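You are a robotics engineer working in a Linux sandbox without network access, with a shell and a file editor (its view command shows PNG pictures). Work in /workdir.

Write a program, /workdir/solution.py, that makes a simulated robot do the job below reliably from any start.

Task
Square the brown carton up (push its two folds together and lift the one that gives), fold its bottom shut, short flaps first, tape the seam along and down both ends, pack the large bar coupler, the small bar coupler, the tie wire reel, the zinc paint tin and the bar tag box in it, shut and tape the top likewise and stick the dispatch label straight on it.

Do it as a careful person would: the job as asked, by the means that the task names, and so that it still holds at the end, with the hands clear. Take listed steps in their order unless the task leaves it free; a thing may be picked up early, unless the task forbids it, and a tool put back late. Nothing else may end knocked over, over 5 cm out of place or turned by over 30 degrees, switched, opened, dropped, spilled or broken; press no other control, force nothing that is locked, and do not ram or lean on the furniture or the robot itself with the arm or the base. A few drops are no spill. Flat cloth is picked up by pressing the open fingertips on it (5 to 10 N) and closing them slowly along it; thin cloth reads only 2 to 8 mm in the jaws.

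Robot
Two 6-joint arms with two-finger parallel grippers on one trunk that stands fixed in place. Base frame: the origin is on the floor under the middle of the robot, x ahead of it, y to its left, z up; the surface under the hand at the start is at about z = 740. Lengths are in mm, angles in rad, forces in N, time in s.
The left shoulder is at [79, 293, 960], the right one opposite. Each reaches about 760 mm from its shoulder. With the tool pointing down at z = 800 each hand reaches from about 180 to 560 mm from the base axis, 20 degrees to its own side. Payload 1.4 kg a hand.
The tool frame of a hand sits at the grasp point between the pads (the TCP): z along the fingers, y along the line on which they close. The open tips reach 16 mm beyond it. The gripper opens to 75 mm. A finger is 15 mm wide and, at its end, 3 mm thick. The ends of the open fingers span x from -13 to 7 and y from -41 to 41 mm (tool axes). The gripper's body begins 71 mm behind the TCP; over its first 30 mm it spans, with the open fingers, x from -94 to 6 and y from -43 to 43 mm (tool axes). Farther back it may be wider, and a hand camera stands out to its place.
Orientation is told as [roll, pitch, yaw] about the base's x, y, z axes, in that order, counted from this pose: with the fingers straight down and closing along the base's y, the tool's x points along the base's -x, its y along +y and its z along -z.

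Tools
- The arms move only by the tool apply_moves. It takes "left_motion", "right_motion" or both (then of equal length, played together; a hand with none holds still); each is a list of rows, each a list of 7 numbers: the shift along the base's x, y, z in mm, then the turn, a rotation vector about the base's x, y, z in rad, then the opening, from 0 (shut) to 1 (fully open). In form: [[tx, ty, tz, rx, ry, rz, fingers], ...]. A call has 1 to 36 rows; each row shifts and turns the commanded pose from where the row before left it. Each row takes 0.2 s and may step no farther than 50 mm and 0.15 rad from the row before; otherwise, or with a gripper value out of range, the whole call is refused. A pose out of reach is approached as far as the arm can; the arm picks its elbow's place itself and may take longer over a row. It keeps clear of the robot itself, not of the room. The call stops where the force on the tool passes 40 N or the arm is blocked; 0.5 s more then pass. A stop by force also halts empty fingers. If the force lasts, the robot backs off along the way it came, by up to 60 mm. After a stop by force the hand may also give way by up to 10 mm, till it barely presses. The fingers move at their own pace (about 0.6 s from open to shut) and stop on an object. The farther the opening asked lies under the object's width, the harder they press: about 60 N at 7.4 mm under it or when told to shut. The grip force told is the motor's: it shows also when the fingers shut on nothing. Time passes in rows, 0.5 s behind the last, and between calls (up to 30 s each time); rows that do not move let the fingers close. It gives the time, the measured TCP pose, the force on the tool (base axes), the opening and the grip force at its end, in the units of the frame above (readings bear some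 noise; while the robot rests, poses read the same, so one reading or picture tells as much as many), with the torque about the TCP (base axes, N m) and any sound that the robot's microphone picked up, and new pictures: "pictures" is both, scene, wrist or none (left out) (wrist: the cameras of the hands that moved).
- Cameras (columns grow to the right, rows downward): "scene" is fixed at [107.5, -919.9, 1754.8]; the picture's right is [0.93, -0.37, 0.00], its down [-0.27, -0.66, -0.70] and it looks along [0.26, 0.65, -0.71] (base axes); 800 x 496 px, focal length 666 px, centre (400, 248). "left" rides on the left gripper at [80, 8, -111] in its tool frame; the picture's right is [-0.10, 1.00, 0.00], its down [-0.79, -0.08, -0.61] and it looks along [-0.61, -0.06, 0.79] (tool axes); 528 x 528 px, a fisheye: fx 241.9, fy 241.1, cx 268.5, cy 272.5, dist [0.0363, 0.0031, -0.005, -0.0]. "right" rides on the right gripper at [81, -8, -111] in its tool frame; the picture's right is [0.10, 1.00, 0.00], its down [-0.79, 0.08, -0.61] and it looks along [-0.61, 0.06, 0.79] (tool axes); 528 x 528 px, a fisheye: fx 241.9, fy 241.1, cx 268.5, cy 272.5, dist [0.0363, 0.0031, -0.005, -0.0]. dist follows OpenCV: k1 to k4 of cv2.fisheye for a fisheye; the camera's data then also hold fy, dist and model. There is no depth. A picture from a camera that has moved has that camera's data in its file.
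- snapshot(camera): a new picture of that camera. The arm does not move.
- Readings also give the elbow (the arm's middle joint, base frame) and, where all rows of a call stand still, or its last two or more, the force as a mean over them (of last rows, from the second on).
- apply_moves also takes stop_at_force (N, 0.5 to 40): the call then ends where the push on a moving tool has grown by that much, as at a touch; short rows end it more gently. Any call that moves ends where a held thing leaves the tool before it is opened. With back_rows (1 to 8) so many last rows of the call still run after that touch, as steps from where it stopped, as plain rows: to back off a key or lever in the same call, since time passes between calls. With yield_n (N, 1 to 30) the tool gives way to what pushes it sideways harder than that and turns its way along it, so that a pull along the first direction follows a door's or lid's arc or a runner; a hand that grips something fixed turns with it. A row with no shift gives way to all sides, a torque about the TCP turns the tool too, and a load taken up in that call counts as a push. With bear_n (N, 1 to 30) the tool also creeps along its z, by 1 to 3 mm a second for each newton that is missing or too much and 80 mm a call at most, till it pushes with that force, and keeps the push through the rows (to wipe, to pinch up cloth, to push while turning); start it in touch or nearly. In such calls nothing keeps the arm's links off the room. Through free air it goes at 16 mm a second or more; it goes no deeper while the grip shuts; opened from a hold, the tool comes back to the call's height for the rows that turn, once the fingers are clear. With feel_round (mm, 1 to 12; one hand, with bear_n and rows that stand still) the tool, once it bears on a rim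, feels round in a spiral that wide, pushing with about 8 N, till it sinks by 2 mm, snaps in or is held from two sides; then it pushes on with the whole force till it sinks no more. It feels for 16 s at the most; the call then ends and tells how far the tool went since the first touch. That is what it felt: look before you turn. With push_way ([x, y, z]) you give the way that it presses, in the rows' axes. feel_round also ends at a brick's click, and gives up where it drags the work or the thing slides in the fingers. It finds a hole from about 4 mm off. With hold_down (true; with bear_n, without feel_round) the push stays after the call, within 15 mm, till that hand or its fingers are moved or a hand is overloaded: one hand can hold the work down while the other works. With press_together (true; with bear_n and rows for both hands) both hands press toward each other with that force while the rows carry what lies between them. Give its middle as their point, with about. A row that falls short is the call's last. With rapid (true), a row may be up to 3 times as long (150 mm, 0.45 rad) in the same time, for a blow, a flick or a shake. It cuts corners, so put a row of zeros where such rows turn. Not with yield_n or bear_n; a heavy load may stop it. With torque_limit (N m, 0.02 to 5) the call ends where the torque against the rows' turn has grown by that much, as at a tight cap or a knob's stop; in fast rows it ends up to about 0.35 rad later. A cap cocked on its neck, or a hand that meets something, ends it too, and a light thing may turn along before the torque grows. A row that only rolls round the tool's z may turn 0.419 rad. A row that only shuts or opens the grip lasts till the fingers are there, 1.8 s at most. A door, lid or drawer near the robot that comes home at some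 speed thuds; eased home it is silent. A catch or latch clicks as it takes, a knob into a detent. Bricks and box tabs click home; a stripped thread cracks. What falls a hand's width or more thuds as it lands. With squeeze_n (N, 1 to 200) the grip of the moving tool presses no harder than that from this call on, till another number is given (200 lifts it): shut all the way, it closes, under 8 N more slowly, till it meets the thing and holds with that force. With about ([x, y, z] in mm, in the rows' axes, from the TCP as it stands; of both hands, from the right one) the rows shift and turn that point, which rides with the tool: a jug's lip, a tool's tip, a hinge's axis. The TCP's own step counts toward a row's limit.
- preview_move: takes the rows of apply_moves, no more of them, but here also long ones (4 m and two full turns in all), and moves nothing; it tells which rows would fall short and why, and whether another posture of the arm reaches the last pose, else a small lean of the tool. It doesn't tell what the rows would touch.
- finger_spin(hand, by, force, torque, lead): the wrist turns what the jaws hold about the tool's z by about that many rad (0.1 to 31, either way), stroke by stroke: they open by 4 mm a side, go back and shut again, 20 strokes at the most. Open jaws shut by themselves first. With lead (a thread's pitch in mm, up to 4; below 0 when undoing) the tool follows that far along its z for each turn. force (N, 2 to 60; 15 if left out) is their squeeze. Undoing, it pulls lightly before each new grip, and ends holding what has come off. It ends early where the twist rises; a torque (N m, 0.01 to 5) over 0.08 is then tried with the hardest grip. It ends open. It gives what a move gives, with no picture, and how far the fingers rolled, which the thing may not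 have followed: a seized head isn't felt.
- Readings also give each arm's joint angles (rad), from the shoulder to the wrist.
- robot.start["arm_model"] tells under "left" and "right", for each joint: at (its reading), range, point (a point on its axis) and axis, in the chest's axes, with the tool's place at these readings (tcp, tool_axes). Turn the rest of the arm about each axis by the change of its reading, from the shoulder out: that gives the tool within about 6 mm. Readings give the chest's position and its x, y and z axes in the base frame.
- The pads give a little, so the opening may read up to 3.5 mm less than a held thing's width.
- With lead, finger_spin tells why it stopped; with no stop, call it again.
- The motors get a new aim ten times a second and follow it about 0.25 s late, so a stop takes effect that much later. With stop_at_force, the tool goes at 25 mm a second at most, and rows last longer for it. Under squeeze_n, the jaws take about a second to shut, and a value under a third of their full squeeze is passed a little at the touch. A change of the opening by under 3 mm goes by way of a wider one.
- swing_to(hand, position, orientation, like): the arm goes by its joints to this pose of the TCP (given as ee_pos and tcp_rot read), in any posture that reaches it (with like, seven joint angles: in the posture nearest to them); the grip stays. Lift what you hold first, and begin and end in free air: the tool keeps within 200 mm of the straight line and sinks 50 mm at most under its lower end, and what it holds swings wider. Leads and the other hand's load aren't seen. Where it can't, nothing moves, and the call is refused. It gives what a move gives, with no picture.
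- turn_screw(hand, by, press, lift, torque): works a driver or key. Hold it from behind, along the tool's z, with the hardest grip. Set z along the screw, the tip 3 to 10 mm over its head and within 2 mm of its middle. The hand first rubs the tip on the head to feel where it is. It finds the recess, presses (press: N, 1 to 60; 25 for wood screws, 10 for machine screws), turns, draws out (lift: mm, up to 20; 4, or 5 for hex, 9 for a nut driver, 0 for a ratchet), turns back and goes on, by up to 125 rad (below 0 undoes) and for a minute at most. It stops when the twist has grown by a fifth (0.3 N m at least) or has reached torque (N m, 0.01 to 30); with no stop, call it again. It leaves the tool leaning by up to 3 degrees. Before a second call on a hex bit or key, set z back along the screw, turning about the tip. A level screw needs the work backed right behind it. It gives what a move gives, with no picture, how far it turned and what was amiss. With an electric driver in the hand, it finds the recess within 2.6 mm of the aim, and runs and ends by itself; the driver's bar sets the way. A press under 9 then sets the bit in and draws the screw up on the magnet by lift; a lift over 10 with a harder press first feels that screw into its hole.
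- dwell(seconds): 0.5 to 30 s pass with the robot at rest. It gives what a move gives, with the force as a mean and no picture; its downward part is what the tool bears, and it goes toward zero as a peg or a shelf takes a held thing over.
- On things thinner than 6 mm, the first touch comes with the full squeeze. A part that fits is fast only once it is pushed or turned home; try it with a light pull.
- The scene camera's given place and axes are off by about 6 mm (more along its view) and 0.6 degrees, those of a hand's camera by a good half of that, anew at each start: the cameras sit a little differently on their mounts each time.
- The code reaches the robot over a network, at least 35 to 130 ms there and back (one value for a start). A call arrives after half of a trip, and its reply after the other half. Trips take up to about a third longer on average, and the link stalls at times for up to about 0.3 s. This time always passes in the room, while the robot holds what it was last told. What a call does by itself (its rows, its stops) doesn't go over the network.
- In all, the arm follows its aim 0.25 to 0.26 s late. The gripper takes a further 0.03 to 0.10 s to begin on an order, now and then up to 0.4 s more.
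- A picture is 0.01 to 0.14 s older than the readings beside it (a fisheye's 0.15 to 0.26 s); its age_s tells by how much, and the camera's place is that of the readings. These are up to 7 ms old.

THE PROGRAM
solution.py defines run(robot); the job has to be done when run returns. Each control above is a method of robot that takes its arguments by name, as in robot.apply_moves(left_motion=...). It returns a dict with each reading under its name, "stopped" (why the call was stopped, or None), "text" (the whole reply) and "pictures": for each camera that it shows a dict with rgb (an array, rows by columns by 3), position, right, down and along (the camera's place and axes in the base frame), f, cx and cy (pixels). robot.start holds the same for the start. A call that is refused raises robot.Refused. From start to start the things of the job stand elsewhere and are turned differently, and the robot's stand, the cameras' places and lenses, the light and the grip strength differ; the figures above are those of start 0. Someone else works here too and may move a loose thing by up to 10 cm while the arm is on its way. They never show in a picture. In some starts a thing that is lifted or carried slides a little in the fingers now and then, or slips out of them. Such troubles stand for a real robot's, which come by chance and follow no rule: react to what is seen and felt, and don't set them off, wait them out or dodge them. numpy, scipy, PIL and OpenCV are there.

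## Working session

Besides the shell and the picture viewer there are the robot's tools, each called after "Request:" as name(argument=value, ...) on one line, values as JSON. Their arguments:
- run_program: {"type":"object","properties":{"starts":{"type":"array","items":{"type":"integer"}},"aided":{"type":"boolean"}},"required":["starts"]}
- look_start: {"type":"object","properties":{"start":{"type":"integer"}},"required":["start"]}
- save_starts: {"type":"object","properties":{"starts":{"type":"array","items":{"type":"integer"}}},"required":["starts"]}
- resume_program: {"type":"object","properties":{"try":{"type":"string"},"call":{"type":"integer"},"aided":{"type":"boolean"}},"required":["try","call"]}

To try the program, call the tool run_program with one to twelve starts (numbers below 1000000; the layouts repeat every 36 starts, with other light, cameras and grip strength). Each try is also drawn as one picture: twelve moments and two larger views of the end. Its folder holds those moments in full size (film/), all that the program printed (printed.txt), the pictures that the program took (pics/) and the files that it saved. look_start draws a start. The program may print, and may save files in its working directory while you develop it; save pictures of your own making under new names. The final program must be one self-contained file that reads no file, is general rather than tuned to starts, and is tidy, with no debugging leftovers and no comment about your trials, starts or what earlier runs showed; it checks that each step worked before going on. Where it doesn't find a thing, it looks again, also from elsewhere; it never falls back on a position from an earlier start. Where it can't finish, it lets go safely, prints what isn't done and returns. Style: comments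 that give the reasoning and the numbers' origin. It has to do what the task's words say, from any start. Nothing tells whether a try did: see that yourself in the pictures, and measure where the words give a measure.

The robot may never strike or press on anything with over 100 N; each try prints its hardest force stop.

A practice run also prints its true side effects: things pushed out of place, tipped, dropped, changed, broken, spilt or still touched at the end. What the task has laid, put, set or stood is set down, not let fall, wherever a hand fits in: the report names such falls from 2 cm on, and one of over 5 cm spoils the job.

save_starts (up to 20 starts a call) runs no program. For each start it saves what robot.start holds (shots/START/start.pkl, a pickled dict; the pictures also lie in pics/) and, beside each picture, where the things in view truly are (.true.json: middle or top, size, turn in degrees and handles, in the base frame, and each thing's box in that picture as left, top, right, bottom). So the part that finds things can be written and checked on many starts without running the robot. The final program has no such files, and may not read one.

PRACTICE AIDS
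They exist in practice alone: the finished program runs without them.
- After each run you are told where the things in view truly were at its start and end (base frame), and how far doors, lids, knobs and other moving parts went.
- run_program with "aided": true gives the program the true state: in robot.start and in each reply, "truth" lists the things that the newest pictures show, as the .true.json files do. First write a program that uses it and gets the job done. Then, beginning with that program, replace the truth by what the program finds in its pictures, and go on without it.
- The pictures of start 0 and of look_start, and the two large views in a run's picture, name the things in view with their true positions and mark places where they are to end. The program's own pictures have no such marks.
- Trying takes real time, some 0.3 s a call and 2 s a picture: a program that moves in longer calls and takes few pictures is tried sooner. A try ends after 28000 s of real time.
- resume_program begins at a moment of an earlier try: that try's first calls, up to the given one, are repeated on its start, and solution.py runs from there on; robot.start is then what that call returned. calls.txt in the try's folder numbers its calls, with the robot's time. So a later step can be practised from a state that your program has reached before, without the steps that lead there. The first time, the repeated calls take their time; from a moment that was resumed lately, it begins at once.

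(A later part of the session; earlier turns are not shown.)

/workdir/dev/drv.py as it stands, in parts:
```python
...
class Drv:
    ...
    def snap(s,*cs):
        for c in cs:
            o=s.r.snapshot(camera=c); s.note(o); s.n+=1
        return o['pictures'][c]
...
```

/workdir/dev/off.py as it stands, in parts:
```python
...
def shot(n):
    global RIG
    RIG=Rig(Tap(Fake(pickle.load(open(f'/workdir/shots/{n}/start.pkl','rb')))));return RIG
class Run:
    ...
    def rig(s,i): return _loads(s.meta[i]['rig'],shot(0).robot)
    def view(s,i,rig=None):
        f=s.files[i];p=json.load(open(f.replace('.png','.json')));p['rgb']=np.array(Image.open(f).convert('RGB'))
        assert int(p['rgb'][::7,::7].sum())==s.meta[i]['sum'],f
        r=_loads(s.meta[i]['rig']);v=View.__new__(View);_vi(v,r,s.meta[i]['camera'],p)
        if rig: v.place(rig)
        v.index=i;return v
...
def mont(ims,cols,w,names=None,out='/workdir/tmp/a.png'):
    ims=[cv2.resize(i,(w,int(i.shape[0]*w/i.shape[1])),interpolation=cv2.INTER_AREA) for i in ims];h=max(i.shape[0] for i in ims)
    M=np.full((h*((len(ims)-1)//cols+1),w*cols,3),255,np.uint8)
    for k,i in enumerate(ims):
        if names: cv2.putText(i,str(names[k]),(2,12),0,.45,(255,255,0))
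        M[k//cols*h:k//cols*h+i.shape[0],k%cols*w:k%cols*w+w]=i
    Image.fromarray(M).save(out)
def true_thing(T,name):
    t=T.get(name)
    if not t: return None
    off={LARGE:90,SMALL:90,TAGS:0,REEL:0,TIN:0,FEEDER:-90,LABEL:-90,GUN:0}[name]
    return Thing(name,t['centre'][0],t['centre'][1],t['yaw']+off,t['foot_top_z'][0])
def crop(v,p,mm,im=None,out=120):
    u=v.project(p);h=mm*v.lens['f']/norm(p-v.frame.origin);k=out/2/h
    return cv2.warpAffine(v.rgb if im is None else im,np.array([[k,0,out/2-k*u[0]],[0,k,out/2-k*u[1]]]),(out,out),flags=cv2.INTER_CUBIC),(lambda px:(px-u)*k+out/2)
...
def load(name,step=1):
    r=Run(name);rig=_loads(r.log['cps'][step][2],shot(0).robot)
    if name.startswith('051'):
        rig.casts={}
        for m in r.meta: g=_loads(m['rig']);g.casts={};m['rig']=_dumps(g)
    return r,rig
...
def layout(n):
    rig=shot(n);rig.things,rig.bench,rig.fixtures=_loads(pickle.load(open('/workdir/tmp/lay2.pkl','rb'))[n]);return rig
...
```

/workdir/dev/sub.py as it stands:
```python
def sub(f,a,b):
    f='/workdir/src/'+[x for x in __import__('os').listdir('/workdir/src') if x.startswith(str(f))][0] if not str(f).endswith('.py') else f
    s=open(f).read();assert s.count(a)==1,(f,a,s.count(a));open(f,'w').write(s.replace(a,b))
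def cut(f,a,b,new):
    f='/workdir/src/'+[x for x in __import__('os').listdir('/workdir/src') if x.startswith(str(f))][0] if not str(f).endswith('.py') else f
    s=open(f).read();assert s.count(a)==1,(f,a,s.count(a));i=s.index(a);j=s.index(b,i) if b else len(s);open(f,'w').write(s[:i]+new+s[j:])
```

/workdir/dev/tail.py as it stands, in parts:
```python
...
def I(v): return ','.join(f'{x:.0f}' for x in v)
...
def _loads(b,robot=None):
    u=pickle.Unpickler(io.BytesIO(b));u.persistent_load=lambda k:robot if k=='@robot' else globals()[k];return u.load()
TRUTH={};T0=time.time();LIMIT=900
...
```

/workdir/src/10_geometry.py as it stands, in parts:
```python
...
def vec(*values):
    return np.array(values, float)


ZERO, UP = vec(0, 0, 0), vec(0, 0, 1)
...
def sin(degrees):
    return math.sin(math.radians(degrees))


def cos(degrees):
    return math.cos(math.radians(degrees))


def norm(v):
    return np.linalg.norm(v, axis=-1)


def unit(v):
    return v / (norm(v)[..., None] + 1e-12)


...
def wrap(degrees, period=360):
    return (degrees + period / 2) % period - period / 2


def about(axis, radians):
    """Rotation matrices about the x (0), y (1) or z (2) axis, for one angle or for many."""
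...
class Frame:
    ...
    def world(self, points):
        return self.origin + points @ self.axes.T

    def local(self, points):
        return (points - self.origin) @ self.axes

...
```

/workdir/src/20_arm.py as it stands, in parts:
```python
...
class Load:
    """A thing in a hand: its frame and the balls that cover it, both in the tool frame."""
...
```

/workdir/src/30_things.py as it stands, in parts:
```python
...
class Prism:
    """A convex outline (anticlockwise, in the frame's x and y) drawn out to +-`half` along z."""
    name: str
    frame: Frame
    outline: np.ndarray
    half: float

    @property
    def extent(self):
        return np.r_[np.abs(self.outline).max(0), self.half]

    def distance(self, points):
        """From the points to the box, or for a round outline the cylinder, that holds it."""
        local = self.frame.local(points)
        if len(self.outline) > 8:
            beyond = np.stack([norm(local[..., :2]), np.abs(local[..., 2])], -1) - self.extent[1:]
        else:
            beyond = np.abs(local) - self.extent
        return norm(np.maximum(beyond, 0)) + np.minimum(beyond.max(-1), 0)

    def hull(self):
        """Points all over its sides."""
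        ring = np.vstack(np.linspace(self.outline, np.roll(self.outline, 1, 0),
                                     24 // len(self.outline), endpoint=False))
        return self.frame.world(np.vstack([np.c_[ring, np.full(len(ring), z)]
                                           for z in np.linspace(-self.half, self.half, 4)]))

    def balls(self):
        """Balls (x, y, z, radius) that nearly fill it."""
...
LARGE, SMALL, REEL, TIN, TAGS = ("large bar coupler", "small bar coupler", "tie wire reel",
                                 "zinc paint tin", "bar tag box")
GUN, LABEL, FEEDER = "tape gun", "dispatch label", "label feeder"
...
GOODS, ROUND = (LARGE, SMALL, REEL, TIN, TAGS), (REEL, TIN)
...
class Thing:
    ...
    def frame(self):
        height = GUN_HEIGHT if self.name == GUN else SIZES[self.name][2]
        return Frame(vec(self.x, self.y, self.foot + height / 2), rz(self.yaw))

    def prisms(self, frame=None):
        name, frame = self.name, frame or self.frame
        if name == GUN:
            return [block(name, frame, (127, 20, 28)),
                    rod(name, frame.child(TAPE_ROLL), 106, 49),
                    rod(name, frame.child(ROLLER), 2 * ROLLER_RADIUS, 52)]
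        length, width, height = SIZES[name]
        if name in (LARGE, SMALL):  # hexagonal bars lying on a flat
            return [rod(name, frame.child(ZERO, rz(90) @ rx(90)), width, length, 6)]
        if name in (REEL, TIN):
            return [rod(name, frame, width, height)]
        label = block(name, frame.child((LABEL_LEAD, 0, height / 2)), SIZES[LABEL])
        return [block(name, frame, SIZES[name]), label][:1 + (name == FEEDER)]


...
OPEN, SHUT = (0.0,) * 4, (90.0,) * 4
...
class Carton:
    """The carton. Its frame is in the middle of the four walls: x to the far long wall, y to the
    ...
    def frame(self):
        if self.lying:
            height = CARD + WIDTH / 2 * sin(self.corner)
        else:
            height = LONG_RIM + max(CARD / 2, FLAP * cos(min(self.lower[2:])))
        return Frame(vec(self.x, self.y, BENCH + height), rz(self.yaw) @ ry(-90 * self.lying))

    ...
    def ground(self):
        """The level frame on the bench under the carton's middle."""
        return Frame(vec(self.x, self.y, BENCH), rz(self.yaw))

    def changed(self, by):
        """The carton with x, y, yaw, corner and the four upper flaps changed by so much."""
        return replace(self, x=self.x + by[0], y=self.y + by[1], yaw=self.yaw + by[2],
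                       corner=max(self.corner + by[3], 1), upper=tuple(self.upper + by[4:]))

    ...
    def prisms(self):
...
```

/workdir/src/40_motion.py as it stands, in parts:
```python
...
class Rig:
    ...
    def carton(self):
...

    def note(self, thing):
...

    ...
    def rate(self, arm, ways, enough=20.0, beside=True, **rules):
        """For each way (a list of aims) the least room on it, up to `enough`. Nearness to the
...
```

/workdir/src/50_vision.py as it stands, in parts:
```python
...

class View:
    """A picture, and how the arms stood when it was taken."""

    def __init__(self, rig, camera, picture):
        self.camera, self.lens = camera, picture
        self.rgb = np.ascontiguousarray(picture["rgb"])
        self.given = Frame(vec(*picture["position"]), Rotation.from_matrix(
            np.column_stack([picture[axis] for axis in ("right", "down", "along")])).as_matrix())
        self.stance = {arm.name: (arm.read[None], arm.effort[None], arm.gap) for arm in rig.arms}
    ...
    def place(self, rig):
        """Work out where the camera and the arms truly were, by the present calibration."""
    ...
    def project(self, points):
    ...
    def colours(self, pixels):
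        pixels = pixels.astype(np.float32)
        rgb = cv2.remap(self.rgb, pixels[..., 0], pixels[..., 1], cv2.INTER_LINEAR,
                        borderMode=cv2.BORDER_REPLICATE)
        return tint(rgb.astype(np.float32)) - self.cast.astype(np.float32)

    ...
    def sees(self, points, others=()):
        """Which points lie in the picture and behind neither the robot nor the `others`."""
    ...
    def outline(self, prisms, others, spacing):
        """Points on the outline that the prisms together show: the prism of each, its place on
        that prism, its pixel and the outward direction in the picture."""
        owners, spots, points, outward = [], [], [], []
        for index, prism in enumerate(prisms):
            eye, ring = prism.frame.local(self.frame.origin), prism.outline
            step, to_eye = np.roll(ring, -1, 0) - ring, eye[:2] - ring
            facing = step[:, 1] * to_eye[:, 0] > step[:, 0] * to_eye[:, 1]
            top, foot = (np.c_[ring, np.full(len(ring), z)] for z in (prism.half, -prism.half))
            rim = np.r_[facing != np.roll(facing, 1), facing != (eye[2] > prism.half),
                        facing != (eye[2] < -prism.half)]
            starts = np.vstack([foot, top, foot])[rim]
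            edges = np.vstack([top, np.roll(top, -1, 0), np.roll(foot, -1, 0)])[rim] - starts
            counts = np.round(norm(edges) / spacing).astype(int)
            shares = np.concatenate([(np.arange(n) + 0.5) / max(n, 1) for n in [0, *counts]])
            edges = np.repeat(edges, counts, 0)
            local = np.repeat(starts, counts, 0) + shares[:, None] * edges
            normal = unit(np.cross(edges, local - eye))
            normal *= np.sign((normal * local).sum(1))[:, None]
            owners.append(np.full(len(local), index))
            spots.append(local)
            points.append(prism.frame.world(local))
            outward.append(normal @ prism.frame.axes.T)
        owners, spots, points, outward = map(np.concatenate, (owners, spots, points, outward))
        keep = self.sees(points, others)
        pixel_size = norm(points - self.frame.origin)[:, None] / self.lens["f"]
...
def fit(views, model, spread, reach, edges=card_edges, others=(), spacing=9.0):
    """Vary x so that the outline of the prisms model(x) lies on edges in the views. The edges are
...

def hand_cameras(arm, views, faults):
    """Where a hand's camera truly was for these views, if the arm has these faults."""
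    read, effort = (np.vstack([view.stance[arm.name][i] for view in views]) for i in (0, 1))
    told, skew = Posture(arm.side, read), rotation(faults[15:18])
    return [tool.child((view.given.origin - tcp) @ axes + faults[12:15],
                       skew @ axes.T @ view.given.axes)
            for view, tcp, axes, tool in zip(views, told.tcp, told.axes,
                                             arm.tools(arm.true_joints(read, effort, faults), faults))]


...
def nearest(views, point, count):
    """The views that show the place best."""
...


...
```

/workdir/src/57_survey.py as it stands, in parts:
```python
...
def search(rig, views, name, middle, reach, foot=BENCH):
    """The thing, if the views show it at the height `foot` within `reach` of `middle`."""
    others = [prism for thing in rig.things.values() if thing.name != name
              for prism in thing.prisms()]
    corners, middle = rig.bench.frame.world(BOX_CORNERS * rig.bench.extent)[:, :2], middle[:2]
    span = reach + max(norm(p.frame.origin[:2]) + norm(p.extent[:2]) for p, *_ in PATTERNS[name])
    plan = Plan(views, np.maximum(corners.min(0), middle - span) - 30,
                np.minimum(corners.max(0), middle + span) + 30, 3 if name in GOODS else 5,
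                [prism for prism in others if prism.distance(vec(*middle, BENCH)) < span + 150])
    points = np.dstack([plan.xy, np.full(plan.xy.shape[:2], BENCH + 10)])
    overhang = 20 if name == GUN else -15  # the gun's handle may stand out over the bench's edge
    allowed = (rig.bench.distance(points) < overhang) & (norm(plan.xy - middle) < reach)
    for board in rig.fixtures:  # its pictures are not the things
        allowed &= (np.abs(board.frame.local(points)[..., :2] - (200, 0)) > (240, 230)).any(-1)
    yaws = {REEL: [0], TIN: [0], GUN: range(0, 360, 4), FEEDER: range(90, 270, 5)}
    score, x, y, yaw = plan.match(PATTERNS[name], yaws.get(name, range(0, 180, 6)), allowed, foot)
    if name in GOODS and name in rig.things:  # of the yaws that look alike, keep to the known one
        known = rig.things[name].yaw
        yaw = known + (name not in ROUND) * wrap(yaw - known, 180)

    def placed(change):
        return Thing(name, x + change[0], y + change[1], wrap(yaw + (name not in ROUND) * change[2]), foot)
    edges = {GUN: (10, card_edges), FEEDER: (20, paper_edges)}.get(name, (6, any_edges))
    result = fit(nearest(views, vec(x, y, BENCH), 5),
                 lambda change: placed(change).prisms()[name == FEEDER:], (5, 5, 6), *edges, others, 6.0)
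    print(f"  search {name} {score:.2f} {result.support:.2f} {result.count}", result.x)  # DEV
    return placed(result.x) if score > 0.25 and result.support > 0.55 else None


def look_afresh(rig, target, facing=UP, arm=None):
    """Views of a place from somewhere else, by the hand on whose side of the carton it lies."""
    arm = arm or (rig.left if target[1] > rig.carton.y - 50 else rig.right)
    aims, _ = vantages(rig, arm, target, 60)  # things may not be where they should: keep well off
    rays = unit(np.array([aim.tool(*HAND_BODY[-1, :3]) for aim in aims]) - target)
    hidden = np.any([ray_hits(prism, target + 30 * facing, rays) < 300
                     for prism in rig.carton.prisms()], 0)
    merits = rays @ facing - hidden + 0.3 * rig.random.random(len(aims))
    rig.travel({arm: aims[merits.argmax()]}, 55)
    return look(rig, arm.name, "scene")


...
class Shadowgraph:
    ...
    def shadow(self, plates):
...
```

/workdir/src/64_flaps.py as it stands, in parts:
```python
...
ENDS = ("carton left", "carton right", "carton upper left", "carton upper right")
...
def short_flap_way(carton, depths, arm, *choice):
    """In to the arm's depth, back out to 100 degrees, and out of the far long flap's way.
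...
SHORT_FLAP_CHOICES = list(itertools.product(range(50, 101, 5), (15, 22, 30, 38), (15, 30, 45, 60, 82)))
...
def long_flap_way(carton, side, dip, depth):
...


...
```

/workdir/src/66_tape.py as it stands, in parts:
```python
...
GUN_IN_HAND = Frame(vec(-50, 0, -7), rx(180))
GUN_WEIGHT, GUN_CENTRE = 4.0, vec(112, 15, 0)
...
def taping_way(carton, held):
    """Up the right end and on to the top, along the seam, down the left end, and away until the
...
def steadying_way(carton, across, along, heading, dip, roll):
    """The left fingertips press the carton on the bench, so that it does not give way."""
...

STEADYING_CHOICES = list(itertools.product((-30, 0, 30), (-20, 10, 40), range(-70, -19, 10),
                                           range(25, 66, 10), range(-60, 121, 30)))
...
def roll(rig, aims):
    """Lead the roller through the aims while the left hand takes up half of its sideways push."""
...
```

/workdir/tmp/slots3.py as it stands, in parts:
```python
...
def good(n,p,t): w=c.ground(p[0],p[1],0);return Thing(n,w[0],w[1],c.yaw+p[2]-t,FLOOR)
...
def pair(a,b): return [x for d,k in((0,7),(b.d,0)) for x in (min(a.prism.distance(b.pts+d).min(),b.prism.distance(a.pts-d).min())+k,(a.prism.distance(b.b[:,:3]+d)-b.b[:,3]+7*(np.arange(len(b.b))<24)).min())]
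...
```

View /workdir/runs/079_start2/film.png

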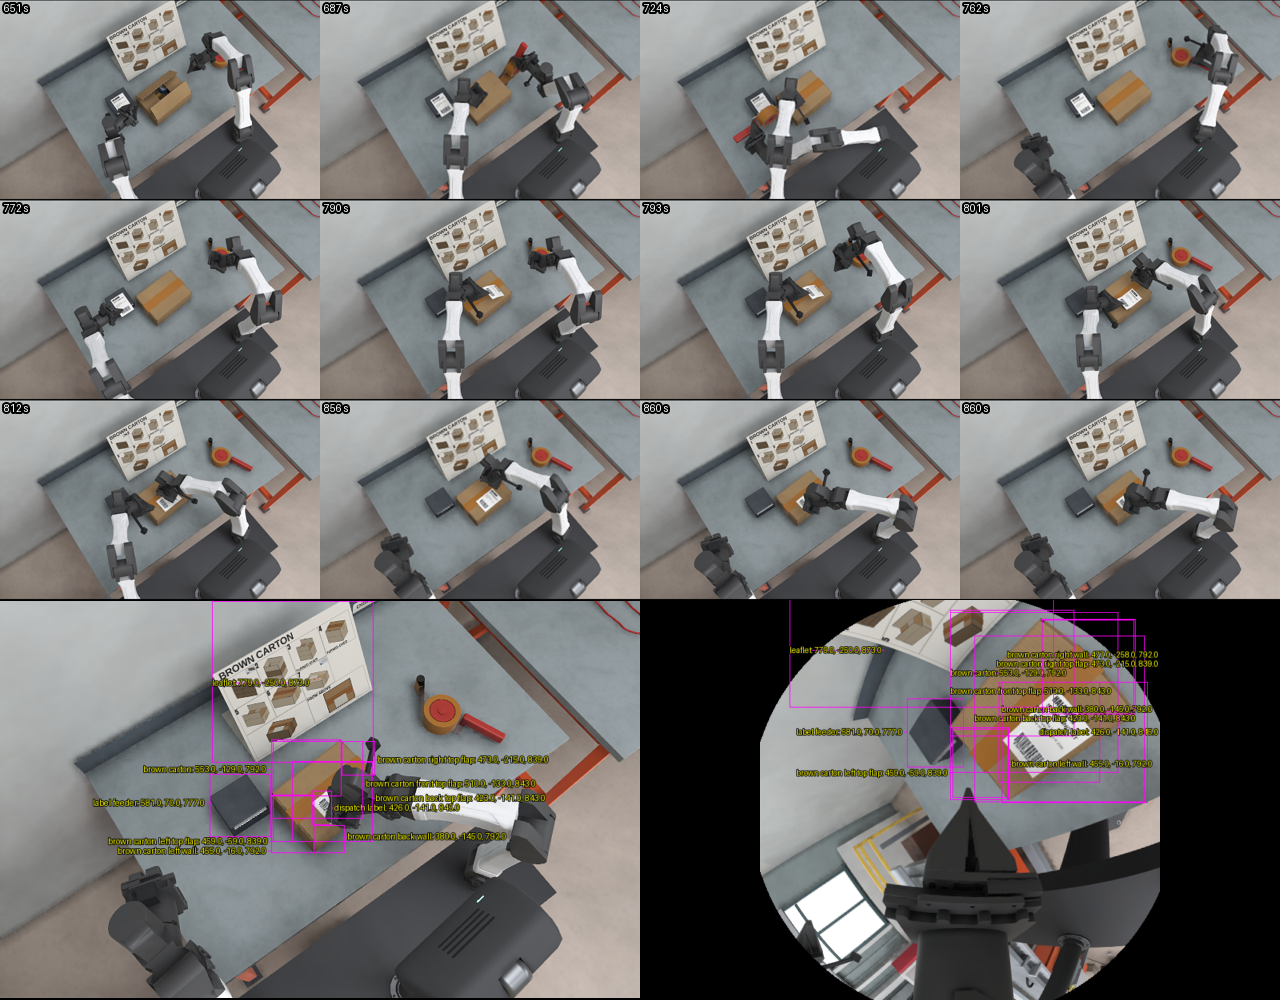

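```bash
cd /workdir
cat > tmp/t.py <<'E'
exec(open('/workdir/dev/off.py').read())
for n in range(36):
    T={t['name']:t for t in json.load(open(f'/workdir/shots/{n}/pics/000_scene.true.json'))}
    c=layout(n).carton
    print(n,[int(np.sign(c.ground.local(vec(*t['centre']))[0])) for k,t in T.items() if 'bottom flap' in k][:1],end=' ')
ims=[];names=[]
for name in sorted(os.listdir('/workdir/runs')):
    if not '052'<=name<'072': continue
    r=Run(name);k=0
    for i,m in enumerate(r.meta):
        t=m['truth'].get(LARGE)
        if t and t['call']==m['call'] and m['camera']!='scene' and norm(m['pos']-t['centre'])<260 and k<4:
            try: v=r.view(i)
            except Exception as e: continue
            ims.append(crop(v,vec(*t['centre']),60,out=170)[0]);names.append(f'{name[:3]}.{name[9:]} {i}');k+=1
mont(ims[:32],8,170,names)
E
python3 tmp/t.py
```

```text
Traceback (most recent call last):
  File "/workdir/tmp/t.py", line 3, in <module>
    T={t['name']:t for t in json.load(open(f'/workdir/shots/{n}/pics/000_scene.true.json'))}
       ~^^^^^^^^
TypeError: string indices must be integers, not 'str'
```

View /workdir/tmp/a.png

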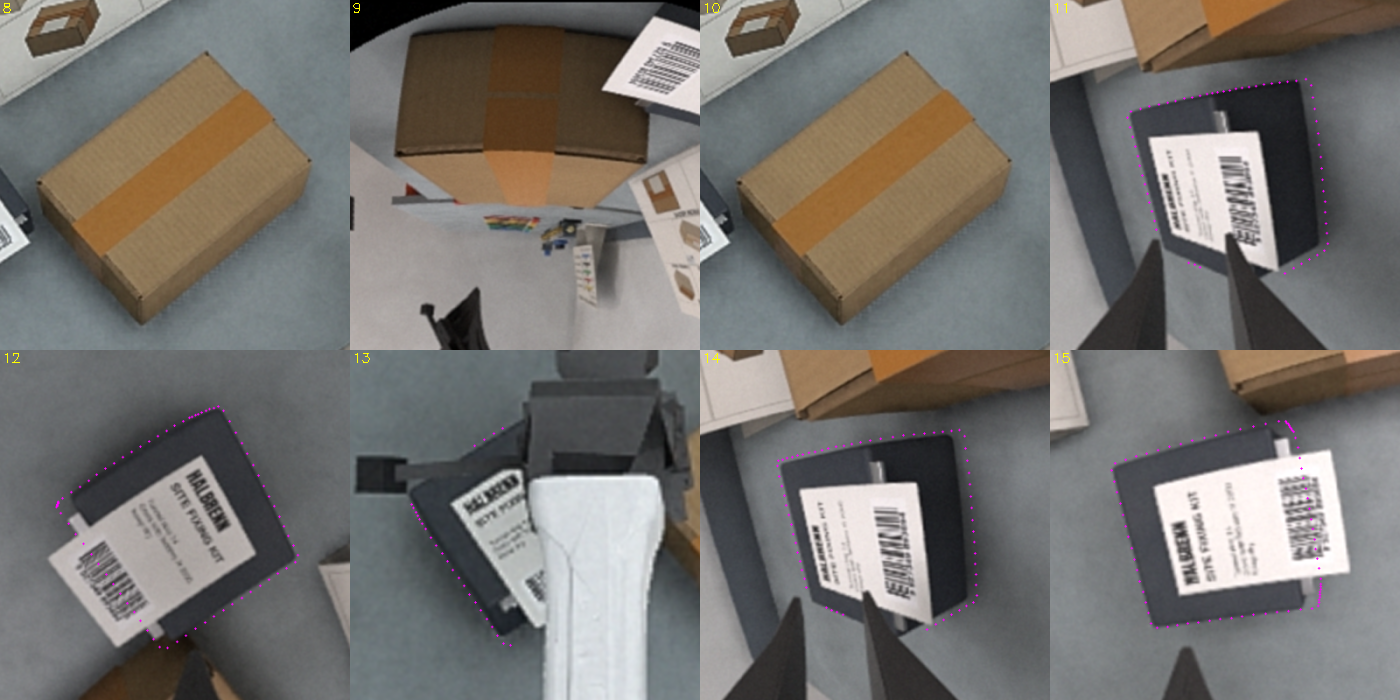

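```bash
cd /workdir; sed -i "s/000_scene.true.json'))}/000_scene.true.json'))['things']}/" tmp/t.py; python3 tmp/t.py
```

```text
0 [-1] 1 [-1] 2 [-1] 3 [-1] 4 [-1] 5 [-1] 6 [-1] 7 [-1] 8 [-1] 9 [-1] 10 [-1] 11 [-1] 12 [-1] 13 [-1] 14 [-1] 15 [-1] 16 [-1] 17 [-1] 18 [-1] 19 [-1] 20 [-1] 21 [-1] 22 [-1] 23 [-1] 24 [-1] 25 [-1] 26 [-1] 27 [-1] 28 [-1] 29 [-1] 30 [-1] 31 [-1] 32 [-1] 33 [-1] 34 [-1] 35 [-1] Traceback (most recent call last):
  File "/workdir/tmp/t.py", line 9, in <module>
    r=Run(name);k=0
  File "<string>", line 27, in __init__
FileNotFoundError: [Errno 2] No such file or directory: '/workdir/runs/054_start21/log.pkl'
```

```bash
cd /workdir; sed -i "s/if not '052'<=name<'072': continue/if not '052'<=name<'072' or not os.path.exists(f'runs\/{name}\/log.pkl'): continue/" tmp/t.py; python3 tmp/t.py >/dev/null
```

```text
(no output)
```

View /workdir/tmp/a.png

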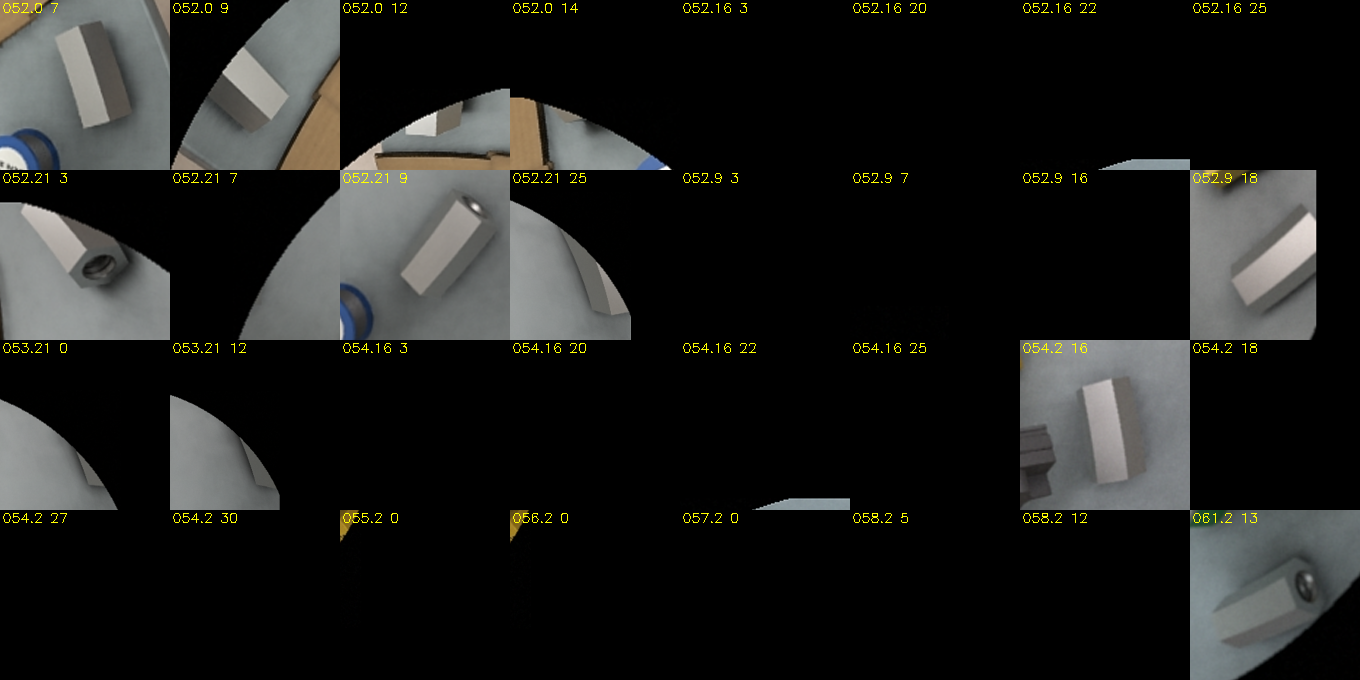

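```bash
cd /workdir; python3 - <<'E'
exec(open('/workdir/dev/sub.py').read())
cut(50,'            eye, ring = prism.frame.local(self.frame.origin), prism.outline\n','            normal = unit(np.cross(edges','''            eye = prism.frame.local(self.frame.origin)
            local, edges = stretches(prism, eye, spacing, np.not_equal)
''')
sub(50,'class View:','''def stretches(prism, eye, length, shown):
    """The middles and spans, in the prism's frame, of stretches of its edges. An edge counts if
    shown(one, other) holds for whether its two faces are turned to the eye."""
    ring = prism.outline
    step, to_eye = np.roll(ring, -1, 0) - ring, eye[:2] - ring
    facing = step[:, 1] * to_eye[:, 0] > step[:, 0] * to_eye[:, 1]
    top, foot = (np.c_[ring, np.full(len(ring), z)] for z in (prism.half, -prism.half))
    rim = np.r_[(np.not_equal if prism.round else shown)(facing, np.roll(facing, 1)),
                shown(facing, eye[2] > prism.half), shown(facing, eye[2] < -prism.half)]
    starts = np.vstack([foot, top, foot])[rim]
    edges = np.vstack([top, np.roll(top, -1, 0), np.roll(foot, -1, 0)])[rim] - starts
    counts = np.round(norm(edges) / length).astype(int)
    spans = np.repeat(edges / np.maximum(counts, 1)[:, None], counts, 0)
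    steps = np.concatenate([np.arange(n) + 0.5 for n in [0, *counts]])
    return np.repeat(starts, counts, 0) + steps[:, None] * spans, spans


class View:''')
sub(30,'''    def distance(self, points):''','''    @property
    def round(self):
        return len(self.outline) > 8

    def distance(self, points):''')
s=open('/workdir/src/30_things.py').read().replace('if len(self.outline) > 8:','if self.round:');open('/workdir/src/30_things.py','w').write(s)
sub(50,'def hand_cameras(','''def snap(rig, view, good, others):
    """Shift and turn a good until its edges lie on sharp steps of colour in the view. These are
    averaged along stretches of the edges, so that even steel on the grey bench stands out of the
    grain. It returns how plain the steps are (1 at best) and the change of x, y and yaw."""
    prism, middle = good.prisms()[0], good.frame.origin
    centres, spans = stretches(prism, prism.frame.local(view.frame.origin), 14, np.logical_or)
    points = prism.frame.world(centres[:, None] + np.linspace(-0.4, 0.4, 5)[:, None] * spans[:, None])
    points = points[view.sees(points, others).all(1)]
    if len(points) < 0.55 * len(centres):
        return 0.0, ZERO
    across = unit(np.diff(view.project(points[:, ::4]), axis=1))[..., ::-1] * vec(1, -1)

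    def merits(changes):
        turned = (points - middle) @ about(2, -np.radians(changes[:, None, 2]))
        pixels = view.project(middle + turned + changes[:, None, None] * vec(1, 1, 0))
        # These weights answer to a step but not to the even slope of a shadow.
        steps = sum(weight * view.colours((pixels + offset * across).reshape(len(changes), -1, 2))
                    for offset, weight in ((-3.6, 0.5), (-1.2, -1.5), (1.2, 1.5), (3.6, -0.5)))
        steps = norm(steps.reshape(len(changes), -1, 5, 3).mean(2))
        return (1 - 1 / (1 + (steps / 0.06) ** 1.5)).mean(1)

    spread = vec(12, 12, 18 * (good.name not in ROUND))
    changes = rig.random.uniform(-spread, spread, (600 if good.name in ROUND else 2500, 3))
    for width in (0.1, 0.05, 0.02):
        best = changes[np.argsort(-merits(changes))[:10]]
        changes = np.vstack([best, rig.random.normal(best.repeat(20, 0), width * spread)])
    merit = merits(changes)
    return merit.max(), changes[merit.argmax()]


def hand_cameras(''')
E
cat > tmp/t.py <<'E'
exec(open('/workdir/dev/off.py').read())
rng=np.random.default_rng(0);R=[]
for name in sorted(os.listdir('/workdir/runs')):
    if not (name[:3] in('052','054','069','070','071')) or not os.path.exists(f'runs/{name}/log.pkl'): continue
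    r=Run(name);last=_loads(r.log['cps'][max(r.log['cps'])][2],shot(0).robot);cnt={}
    for i in rng.permutation(len(r.meta)):
        m=r.meta[i];v=None
        for g in GOODS:
            t=m['truth'].get(g);key=(g,m['camera']=='scene')
            if not(t and t['call']==m['call'] and (m['camera']=='scene' or norm(m['pos']-t['centre'])<400)) or cnt.get(key,0)>=(1 if key[1] else 6 if g==LARGE else 2): continue
            v=v or r.view(i,last);u=true_thing(m['truth'],g);rig=r.rig(i)
            oth=[p for k in GOODS+(FEEDER,) if k!=g and k in m['truth'] for p in true_thing(m['truth'],k).prisms()]+(rig.carton.prisms() if 'carton' in rig.things else [])
            if u.foot>750 or v.sees(u.prisms()[0].hull(),oth).mean()<.8: continue
            cnt[key]=cnt.get(key,0)+1;d=rng.uniform(-1,1,3)*(6,6,10*(g not in ROUND));t0=time.time()
            s,c=snap(last,v,replace(u,x=u.x+d[0],y=u.y+d[1],yaw=u.yaw+d[2]),oth);dt=time.time()-t0
            a=rng.uniform(0,360);k=rng.uniform(25,80);s2,_=snap(last,v,replace(u,x=u.x+k*cos(a),y=u.y+k*sin(a)),oth)
            R.append((g,key[1],s,s2,norm((c+d)[:2]),abs((c+d)[2]),dt,name,i))
for g in GOODS:
  for sc in(False,True):
    X=np.array([x[2:7] for x in R if x[0]==g and x[1]==sc]);p=lambda k:np.round(np.percentile(X[:,k],[0,10,50,90,100]),2).tolist()
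    print(g[:5],sc,len(X),'true',p(0),'false',p(1)[2:],'err',p(2)[2:],p(3)[2:],round(X[:,4].mean(),2))
print([(x[0][:4],x[7],x[8],round(x[2],2),round(x[4])) for x in R if x[4]>6 or x[2]<.55])
E
python3 tmp/t.py | sed 's/np.int64//g;s/np.float32//g'
```

```text
large False 21 true [0.68, 0.69, 0.75, 0.89, 0.89] false [0.32, 0.47, 0.63] err [4.41, 6.22, 7.15] [0.44, 0.92, 1.26] 0.13
large True 6 true [0.82, 0.84, 0.87, 0.89, 0.91] false [0.48, 0.57, 0.6] err [5.29, 7.41, 7.54] [1.39, 3.14, 4.54] 0.1
small False 13 true [0.83, 0.85, 0.9, 0.92, 0.93] false [0.35, 0.69, 0.81] err [5.3, 7.47, 8.19] [0.61, 1.35, 1.46] 0.13
small True 8 true [0.92, 0.93, 0.95, 0.96, 0.96] false [0.54, 0.87, 0.95] err [1.57, 7.97, 8.01] [1.4, 3.38, 3.58] 0.11
tie w False 13 true [0.86, 0.88, 0.92, 0.95, 0.97] false [0.37, 0.55, 0.67] err [4.65, 7.15, 9.53] [0.0, 0.0, 0.0] 0.06
tie w True 8 true [0.96, 0.96, 0.97, 0.97, 0.98] false [0.51, 0.63, 0.66] err [2.82, 6.81, 6.86] [0.0, 0.0, 0.0] 0.06
zinc  False 14 true [0.72, 0.78, 0.9, 0.95, 0.97] false [0.37, 0.55, 0.7] err [5.91, 10.6, 13.29] [0.0, 0.0, 0.0] 0.07
zinc  True 9 true [0.86, 0.87, 0.96, 0.97, 0.97] false [0.41, 0.58, 0.73] err [3.04, 8.28, 8.36] [0.0, 0.0, 0.0] 0.06
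bar t False 14 true [0.91, 0.93, 0.95, 0.98, 0.98] false [0.56, 0.7, 0.81] err [6.05, 8.62, 9.76] [0.3, 0.62, 1.63] 0.15
bar t True 8 true [0.97, 0.97, 0.97, 0.98, 0.98] false [0.58, 0.73, 0.85] err [2.9, 8.6, 8.67] [0.7, 1.0, 1.1] 0.13
[('larg', '052_start0', (11), (0.87), 7), ('smal', '052_start0', (20), (0.91), 7), ('zinc', '052_start0', (7), (0.85), 7), ('zinc', '052_start16', (22), (0.85), 9), ('bar ', '052_start16', (28), (0.98), 10), ('smal', '052_start16', (11), (0.95), 8), ('tie ', '052_start16', (11), (0.97), 7), ('zinc', '052_start16', (11), (0.97), 8), ('bar ', '052_start16', (11), (0.97), 9), ('larg', '052_start16', (24), (0.87), 7), ('zinc', '052_start16', (5), (0.92), 11), ('bar ', '052_start16', (25), (0.98), 7), ('smal', '052_start21', (3), (0.9), 8), ('tie ', '052_start21', (3), (0.95), 7), ('tie ', '052_start21', (14), (0.94), 6), ('larg', '052_start21', (1), (0.89), 7), ('bar ', '052_start9', (14), (0.94), 6), ('zinc', '052_start9', (29), (0.72), 7), ('tie ', '052_start9', (7), (0.92), 10), ('zinc', '052_start9', (32), (0.75), 7), ('larg', '052_start9', (18), (0.8), 6), ('smal', '054_start16', (11), (0.95), 8), ('tie ', '054_start16', (11), (0.97), 7), ('zinc', '054_start16', (11), (0.97), 8), ('bar ', '054_start16', (11), (0.97), 9), ('larg', '054_start16', (42), (0.86), 8), ('zinc', '054_start16', (3), (0.84), 6), ('bar ', '054_start16', (28), (0.98), 10), ('zinc', '054_start16', (14), (0.88), 13), ('bar ', '054_start16', (25), (0.97), 6), ('smal', '054_start2', (32), (0.84), 8), ('bar ', '069_start2', (3), (0.93), 6), ('larg', '069_start2', (1), (0.72), 6), ('bar ', '069_start2', (1), (0.93), 6), ('larg', '070_start2', (1), (0.73), 6)]
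```

```bash
cd /workdir; python3 - <<'E'
exec(open('/workdir/dev/sub.py').read())
cut(57,'    if name in GOODS and name in rig.things:  # of the yaws','def look_afresh','''    print(f"  search {name} {score:.2f}", I([x, y]), end="")  # DEV
    guesses = [Thing(name, x, y, yaw, foot)] * (score > 0.22)
    if name in GOODS and name in rig.things:  # steel shows little colour, so try the known place, too
        known = rig.things[name]
        guesses = [replace(guess, yaw=known.yaw + (name not in ROUND) * wrap(yaw - known.yaw, 180))
                   for guess in guesses] + [known] * (known.foot == foot)
    merit, thing = max((pin_down(rig, views, guess, others) for guess in guesses),
                       key=lambda pair: pair[0], default=(0, None))
    print(f" -> {merit:.2f}", thing and I([thing.x, thing.y, thing.yaw]), "true", I(TRUTH.get(name, {}).get("centre", ())))  # DEV
    return thing if merit > (0.55 if name == GUN else 0.64) else None


def pin_down(rig, views, thing, others):
    """How well the edges of a thing that is roughly known show in the views, and its place."""
    views = nearest(views, thing.frame.origin, 4)
    if thing.name in GOODS:
        snaps = [pair for pair in (snap(rig, view, thing, others) for view in views) if pair[0]]
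        merit = np.mean([merit for merit, _ in snaps] or 0)
        return merit, thing.changed(next((by for each, by in snaps if each > 0.85 * merit), ZERO))
    reach, edges = (10, card_edges) if thing.name == GUN else (20, paper_edges)
    result = fit(views, lambda by: thing.changed(by).prisms()[thing.name == FEEDER:], (5, 5, 6),
                 reach, edges, others, 6.0)
    return result.support, thing.changed(result.x)


''')
sub(30,'''    def prisms(self, frame=None):''','''    def changed(self, by):
        return replace(self, x=self.x + by[0], y=self.y + by[1], yaw=self.yaw + by[2])

    def prisms(self, frame=None):''')
sub(57,'GUN: range(0, 360, 4)','GUN: range(-180, 180, 4)')
E
cat > tmp/t.py <<'E'
exec(open('/workdir/dev/off.py').read())
rng=np.random.default_rng(0);R=[]
for name in sorted(os.listdir('/workdir/runs')):
    if not (name[:3] in('052','054','069','070','071')) or not os.path.exists(f'runs/{name}/log.pkl'): continue
    r=Run(name);last=_loads(r.log['cps'][max(r.log['cps'])][2],shot(0).robot);cnt={}
    for i in rng.permutation(len(r.meta)):
        m=r.meta[i];v=None
        for g in (LARGE,):
            t=m['truth'].get(g);key=(g,m['camera']=='scene')
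            if not(t and t['call']==m['call'] and (m['camera']=='scene' or norm(m['pos']-t['centre'])<400)) or cnt.get(key,0)>=(1 if key[1] else 5): continue
            v=v or r.view(i,last);u=true_thing(m['truth'],g);rig=r.rig(i)
            oth=[p for k in GOODS+(FEEDER,) if k!=g and k in m['truth'] for p in true_thing(m['truth'],k).prisms()]+(rig.carton.prisms() if 'carton' in rig.things else [])
            if u.foot>750 or v.sees(u.prisms()[0].hull(),oth).mean()<.8: continue
            cnt[key]=cnt.get(key,0)+1
            u=u.changed(snap(last,v,u,oth)[1])
            P=u.frame.world(rng.uniform(-1,1,(300,3))*(25,12,10));c=np.median(v.colours(v.project(P)[None])[0],0)
            a=rng.uniform(0,6.3,300);P=vec(u.x,u.y,740)+60*np.c_[np.cos(a),np.sin(a),0*a];P=P[v.sees(P,oth)];B=v.colours(v.project(P)[None])[0];b=np.median(B,0)
            print(name,i,m['camera'],np.round(c*100),np.round(b*100),np.round((c-b)*100),np.round(np.median(abs(B-b),0)*148))
E
python3 tmp/t.py
```

```text
052_start0 2 right [-0.  1.  5.] [-9.  3. -5.] [ 9. -1.  9.] [1. 1. 8.]
052_start0 11 scene [  1.   2. -19.] [ -6.   3. -18.] [ 7. -0. -1.] [ 5.  1. 12.]
052_start0 28 left [ 0.  1. 18.] [-9.  2.  1.] [ 9. -2. 16.] [ 1.  0. 17.]
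052_start0 16 left [ 1.  1. 28.] [-8.  3. -5.] [ 9. -1. 33.] [ 1.  1. 11.]
052_start0 18 left [ 4.  1. 10.] [ -7.   3. -12.] [11. -1. 22.] [1. 0. 5.]
052_start0 25 left [ 1.  1. 29.] [-8.  3.  3.] [ 8. -2. 26.] [ 1.  0. 12.]
052_start16 24 scene [ 0.  1. 22.] [-7.  2.  7.] [ 7. -1. 15.] [1. 0. 4.]
052_start21 0 scene [-1.  1. 38.] [-8.  3.  1.] [ 7. -1. 37.] [1. 1. 8.]
052_start21 12 left [  0.   2. -11.] [-8.  3. -5.] [ 8. -0. -7.] [ 1.  0. 13.]
052_start21 1 left [-0.  1. 31.] [-8.  3.  6.] [ 8. -1. 25.] [1. 0. 5.]
052_start21 14 left [-3.  2. 16.] [-8.  2.  1.] [ 5. -1. 15.] [ 1.  0. 11.]
052_start21 9 left [0. 1. 8.] [-8.  2. -7.] [ 8. -1. 15.] [ 1.  0. 15.]
052_start21 18 left [1. 2. 8.] [-8.  2. -8.] [ 9. -1. 16.] [1. 0. 7.]
052_start9 0 scene [ 3.  2. -8.] [-7.  2. -2.] [11. -0. -6.] [1. 1. 3.]
052_start9 18 left [-0.  0. 34.] [-6.  2.  1.] [ 6. -2. 34.] [1. 1. 8.]
054_start16 24 scene [ 0.  1. 22.] [-7.  2.  7.] [ 8. -1. 15.] [1. 0. 4.]
054_start2 0 scene [-0.  2. 30.] [-8.  3. -5.] [ 8. -2. 35.] [1. 1. 5.]
054_start2 25 left [-1.  1. 31.] [-9.  3. -3.] [ 8. -2. 34.] [1. 1. 6.]
054_start2 16 left [-1.  2. 17.] [-9.  3.  1.] [ 8. -2. 16.] [1. 1. 7.]
069_start2 0 left [  3.   2. -31.] [-9.  3. -3.] [ 11.  -1. -28.] [1. 1. 8.]
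069_start2 1 right [  1.   1. -11.] [-7.  3. -5.] [ 7. -1. -5.] [1. 1. 5.]
069_start2 3 right [  1.   1. -10.] [-7.  3. -4.] [ 7. -2. -6.] [1. 1. 5.]
070_start2 1 right [  1.   1. -10.] [-6.  3. -6.] [ 7. -2. -4.] [1. 1. 5.]
070_start2 0 left [  2.   2. -29.] [-9.  3. -4.] [ 11.  -1. -25.] [ 1.  1. 11.]
071_start2 1 right [  1.   1. -10.] [-7.  3. -5.] [ 7. -2. -5.] [1. 1. 4.]
071_start2 0 left [  3.   2. -29.] [-9.  3. -4.] [ 11.  -1. -26.] [1. 1. 8.]
```

```bash
cd /workdir; cat > tmp/t.py <<'E'
exec(open('/workdir/dev/off.py').read())
import copy
rig=layout(2);gun=rig.things[GUN];rig.things={};rig.fixtures=[]
L,R=rig.arms;T=copy.copy(R);T.gap=22
T.load=Load(GUN,GUN_IN_HAND,np.vstack([p.balls() for p in gun.prisms(GUN_IN_HAND)]),4,GUN_IN_HAND.world(GUN_CENTRE))
rules=dict(ignore=('carton',),beside=False)
ph=sys.argv[1]
for yaw in(-5,5,15):
  print('yaw',yaw,'tape/far/near/short/steady')
  for x in (range(390,500,25) if ph=='A' else range(415,520,20)):
    print(x,end=' ')
    for y in range(-210,-80,30):
        c=rig.note(Carton(x,y,yaw,False,90,OPEN,OPEN if ph=='A' else SHUT))
        w=taping_way(c,GUN_IN_HAND);*_,mid,cor,end,_=w
        o=[rig.rate(T,[sum(w,[])],**rules)[0]]
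        o+=[rig.rate(L,[long_flap_way(c,s,d,79)[::2] for d in(-12,0,12,24)],**rules).max() for s in('far','near')]
        o+=[min(rig.rate(a,[short_flap_way(c,dict(left=155,right=155 if ph=='A' else 120),a,*ch)[::3] for ch in SHORT_FLAP_CHOICES[::7]],ignore=ENDS,beside=False).max() for a in rig.arms)]
        rig.note(replace(c,upper=SHUT));R.load=T.load
        o+=[rig.rate(L,[steadying_way(c,*ch)[-1:] for ch in STEADYING_CHOICES[::11]],touch=('carton',),beside=[mid[-1],cor[4],end[2],end[-1]]).max()];R.load=None
        print(y,''.join(f'{max(v,-9):3.0f}' for v in o),end=' | ')
    print(flush=True)
E
python3 tmp/t.py A > tmp/A.txt & python3 tmp/t.py C > tmp/C.txt; wait; cat tmp/A.txt tmp/C.txt
```

```text
yaw -5 tape/far/near/short/steady
390 -210  20 20 20 -9 -9 | -180  19 20 20 17  2 | -150  14 20 20 19  3 | -120  -9 20 18 20 15 | -90  -9 20  9 20 19 | 
415 -210  20 20 20 -9 -9 | -180  20 20 20  4  2 | -150   6 20 20 19  2 | -120  -9 20 15 20 15 | -90  -9 20  8 20 20 | 
440 -210  20 20 20 -9 -9 | -180  19 20 20 -9  0 | -150  -9 20 20  7  2 | -120  -9 20 13 20 15 | -90  -9 19  8 20 20 | 
465 -210  20 20 20 -9 -9 | -180  12 18 20 -9 -8 | -150  -9 17 20 -9  4 | -120  -9 13 12  5 15 | -90  -9 -9  8 18 20 | 
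490 -210  20 14 20 -9 -9 | -180  -9 16 20 -9 -8 | -150  -9 11 18 -9  5 | -120  -9  6 10 -9 20 | -90  -9 -9 -9 -9 20 | 
yaw 5 tape/far/near/short/steady
390 -210   1 20 20 13 -9 | -180   1 20 20 14 -1 | -150   2 20 20 15  3 | -120   2 20 20 17  3 | -90   2 20 20 19  3 | 
415 -210  11 20 20 -9 -9 | -180  12 20 20 14 -3 | -150  13 20 20 15  3 | -120  14 20 20 17 11 | -90  -9 20 20 18 16 | 
440 -210  20 20 20 -9 -9 | -180  20 20 20 -9 -3 | -150  20 20 20 15  3 | -120  16 20 20 16 11 | -90  -9 20 20 18 20 | 
465 -210  20 20 20 -9 -9 | -180  20 20 20 -9 -3 | -150  20 20 20 -9  3 | -120  11 20 20 16 11 | -90  -9 20 20 17 20 | 
490 -210  20 20 20 -9 -9 | -180  20 20 20 -9 -0 | -150  20 20 20 -9  3 | -120  -9 20 20 -9 13 | -90  -9 20 20 16 20 | 
yaw 15 tape/far/near/short/steady
390 -210  -2 20 20  3  2 | -180  -2 20 20  8 -4 | -150  -2 20 20 13 -6 | -120  -2 20 20 14 -9 | -90  -2 20 20 15 -9 | 
415 -210  -2 20 20  1 -1 | -180  -2 20 20 12  0 | -150  -2 20 20 13 -5 | -120  -2 20 20 14 -8 | -90  -2 20 20 15 -9 | 
440 -210  -1 20 20 -9 -2 | -180  -1 20 20  7 -1 | -150  -1 20 20 12 -0 | -120  -0 20 20 13 -4 | -90  -0 20 20 14 -3 | 
465 -210   6 20 20 -9 -4 | -180   7 20 20 -9 -2 | -150   8 20 20  8  4 | -120   9 20 20 12  7 | -90   9 20 20 12  6 | 
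490 -210  19 20 20 -9 -4 | -180  20 20 20 -9 -2 | -150  20 20 20 -9  4 | -120  20 20 20 12  9 | -90  20 20 20 10 15 | 
yaw -5 tape/far/near/short/steady
415 -210  14 20 20  4 -9 | -180  13 20 20 20 -6 | -150   9 20 16 20  1 | -120  -9 20 12 20  9 | -90  -9 20  8 20 20 | 
435 -210  15 20 20 -9 -9 | -180  14 20 18 12 -5 | -150  12 20 14 20  3 | -120  -9 20 11 20  9 | -90  -9 20  8 20 20 | 
455 -210  15 20 20 -9 -9 | -180  14 20 20 -9 -6 | -150   4 20 17 15  1 | -120  -9 20 12 20 11 | -90  -9 19  8 20 20 | 
475 -210  17 20 20 -9 -9 | -180  15 20 20 -9 -8 | -150  -9 20 19 -9 -4 | -120  -9 20 11 16 15 | -90  -9 14  8 20 20 | 
495 -210  19 14 20 -9 -9 | -180  11 16 20 -9 -8 | -150  -9 11 17 -9 -1 | -120  -9  6 10 -9 20 | -90  -9 -9 -9 16 20 | 
515 -210  20 -9 20 -9 -9 | -180  -9  8 20 -9 -9 | -150  -9 10 16 -9 -1 | -120  -9  5  9 -9 18 | -90  -9 -9 -9 -9 17 | 
yaw 5 tape/far/near/short/steady
415 -210  17 20 20 17 -9 | -180  16 20 20 19 -7 | -150  15 15 20 20 -1 | -120  14 10 20 20  2 | -90  12  5 20 20  5 | 
435 -210  19 20 20  5 -9 | -180  17 20 20 19 -7 | -150  16 20 20 20 -1 | -120  15 15 20 20  3 | -90   7 11 19 20 10 | 
455 -210  20 20 20 -9 -9 | -180  19 20 20 12 -7 | -150  17 20 20 20 -1 | -120  16 20 20 20  5 | -90  -9 17 18 20 14 | 
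475 -210  20 20 20 -9 -9 | -180  20 20 20 -9 -7 | -150  20 20 20 16 -1 | -120  17 20 20 20  6 | -90  -9 20 17 20 18 | 
495 -210  20 20 20 -9 -9 | -180  20 20 20 -9 -7 | -150  20 20 20 -9  1 | -120  12 20 20 17  7 | -90  -9 20 17 20 16 | 
515 -210  20 20 20 -9 -9 | -180  20 20 20 -9 -9 | -150  20 20 20 -9 -1 | -120   5 20 20 -9  5 | -90  -9 20 16 17 15 | 
yaw 15 tape/far/near/short/steady
415 -210   4 20 20 12 -5 | -180   6 17 20 17 -6 | -150   6 10 20 17 -9 | -120   6 -9 20 19 -9 | -90   6 -9 20 20 -9 | 
435 -210   7 20 20 12 -9 | -180   7 20 20 17 -6 | -150   8 14 20 18 -9 | -120   8  8 20 19 -9 | -90   8 -9 20 20 -9 | 
455 -210  10 20 20 -9 -9 | -180  13 20 20 17 -8 | -150  14 19 20 18 -8 | -120  14 13 20 19 -6 | -90  15  7 20 20 -3 | 
475 -210  13 20 20 -9 -9 | -180  20 20 20 10 -9 | -150  20 20 20 17 -7 | -120  20 18 20 19 -1 | -90  20 13 20 20  2 | 
495 -210  16 20 20 -9 -9 | -180  20 20 20 -9 -9 | -150  20 20 20 14 -8 | -120  20 20 20 19 -1 | -90  20 19 20 19  1 | 
515 -210  20 20 20 -9 -9 | -180  20 20 20 -9 -9 | -150  20 20 20 -9 -9 | -120  20 20 20 16 -1 | -90  20 20 20 18  2 | 
```

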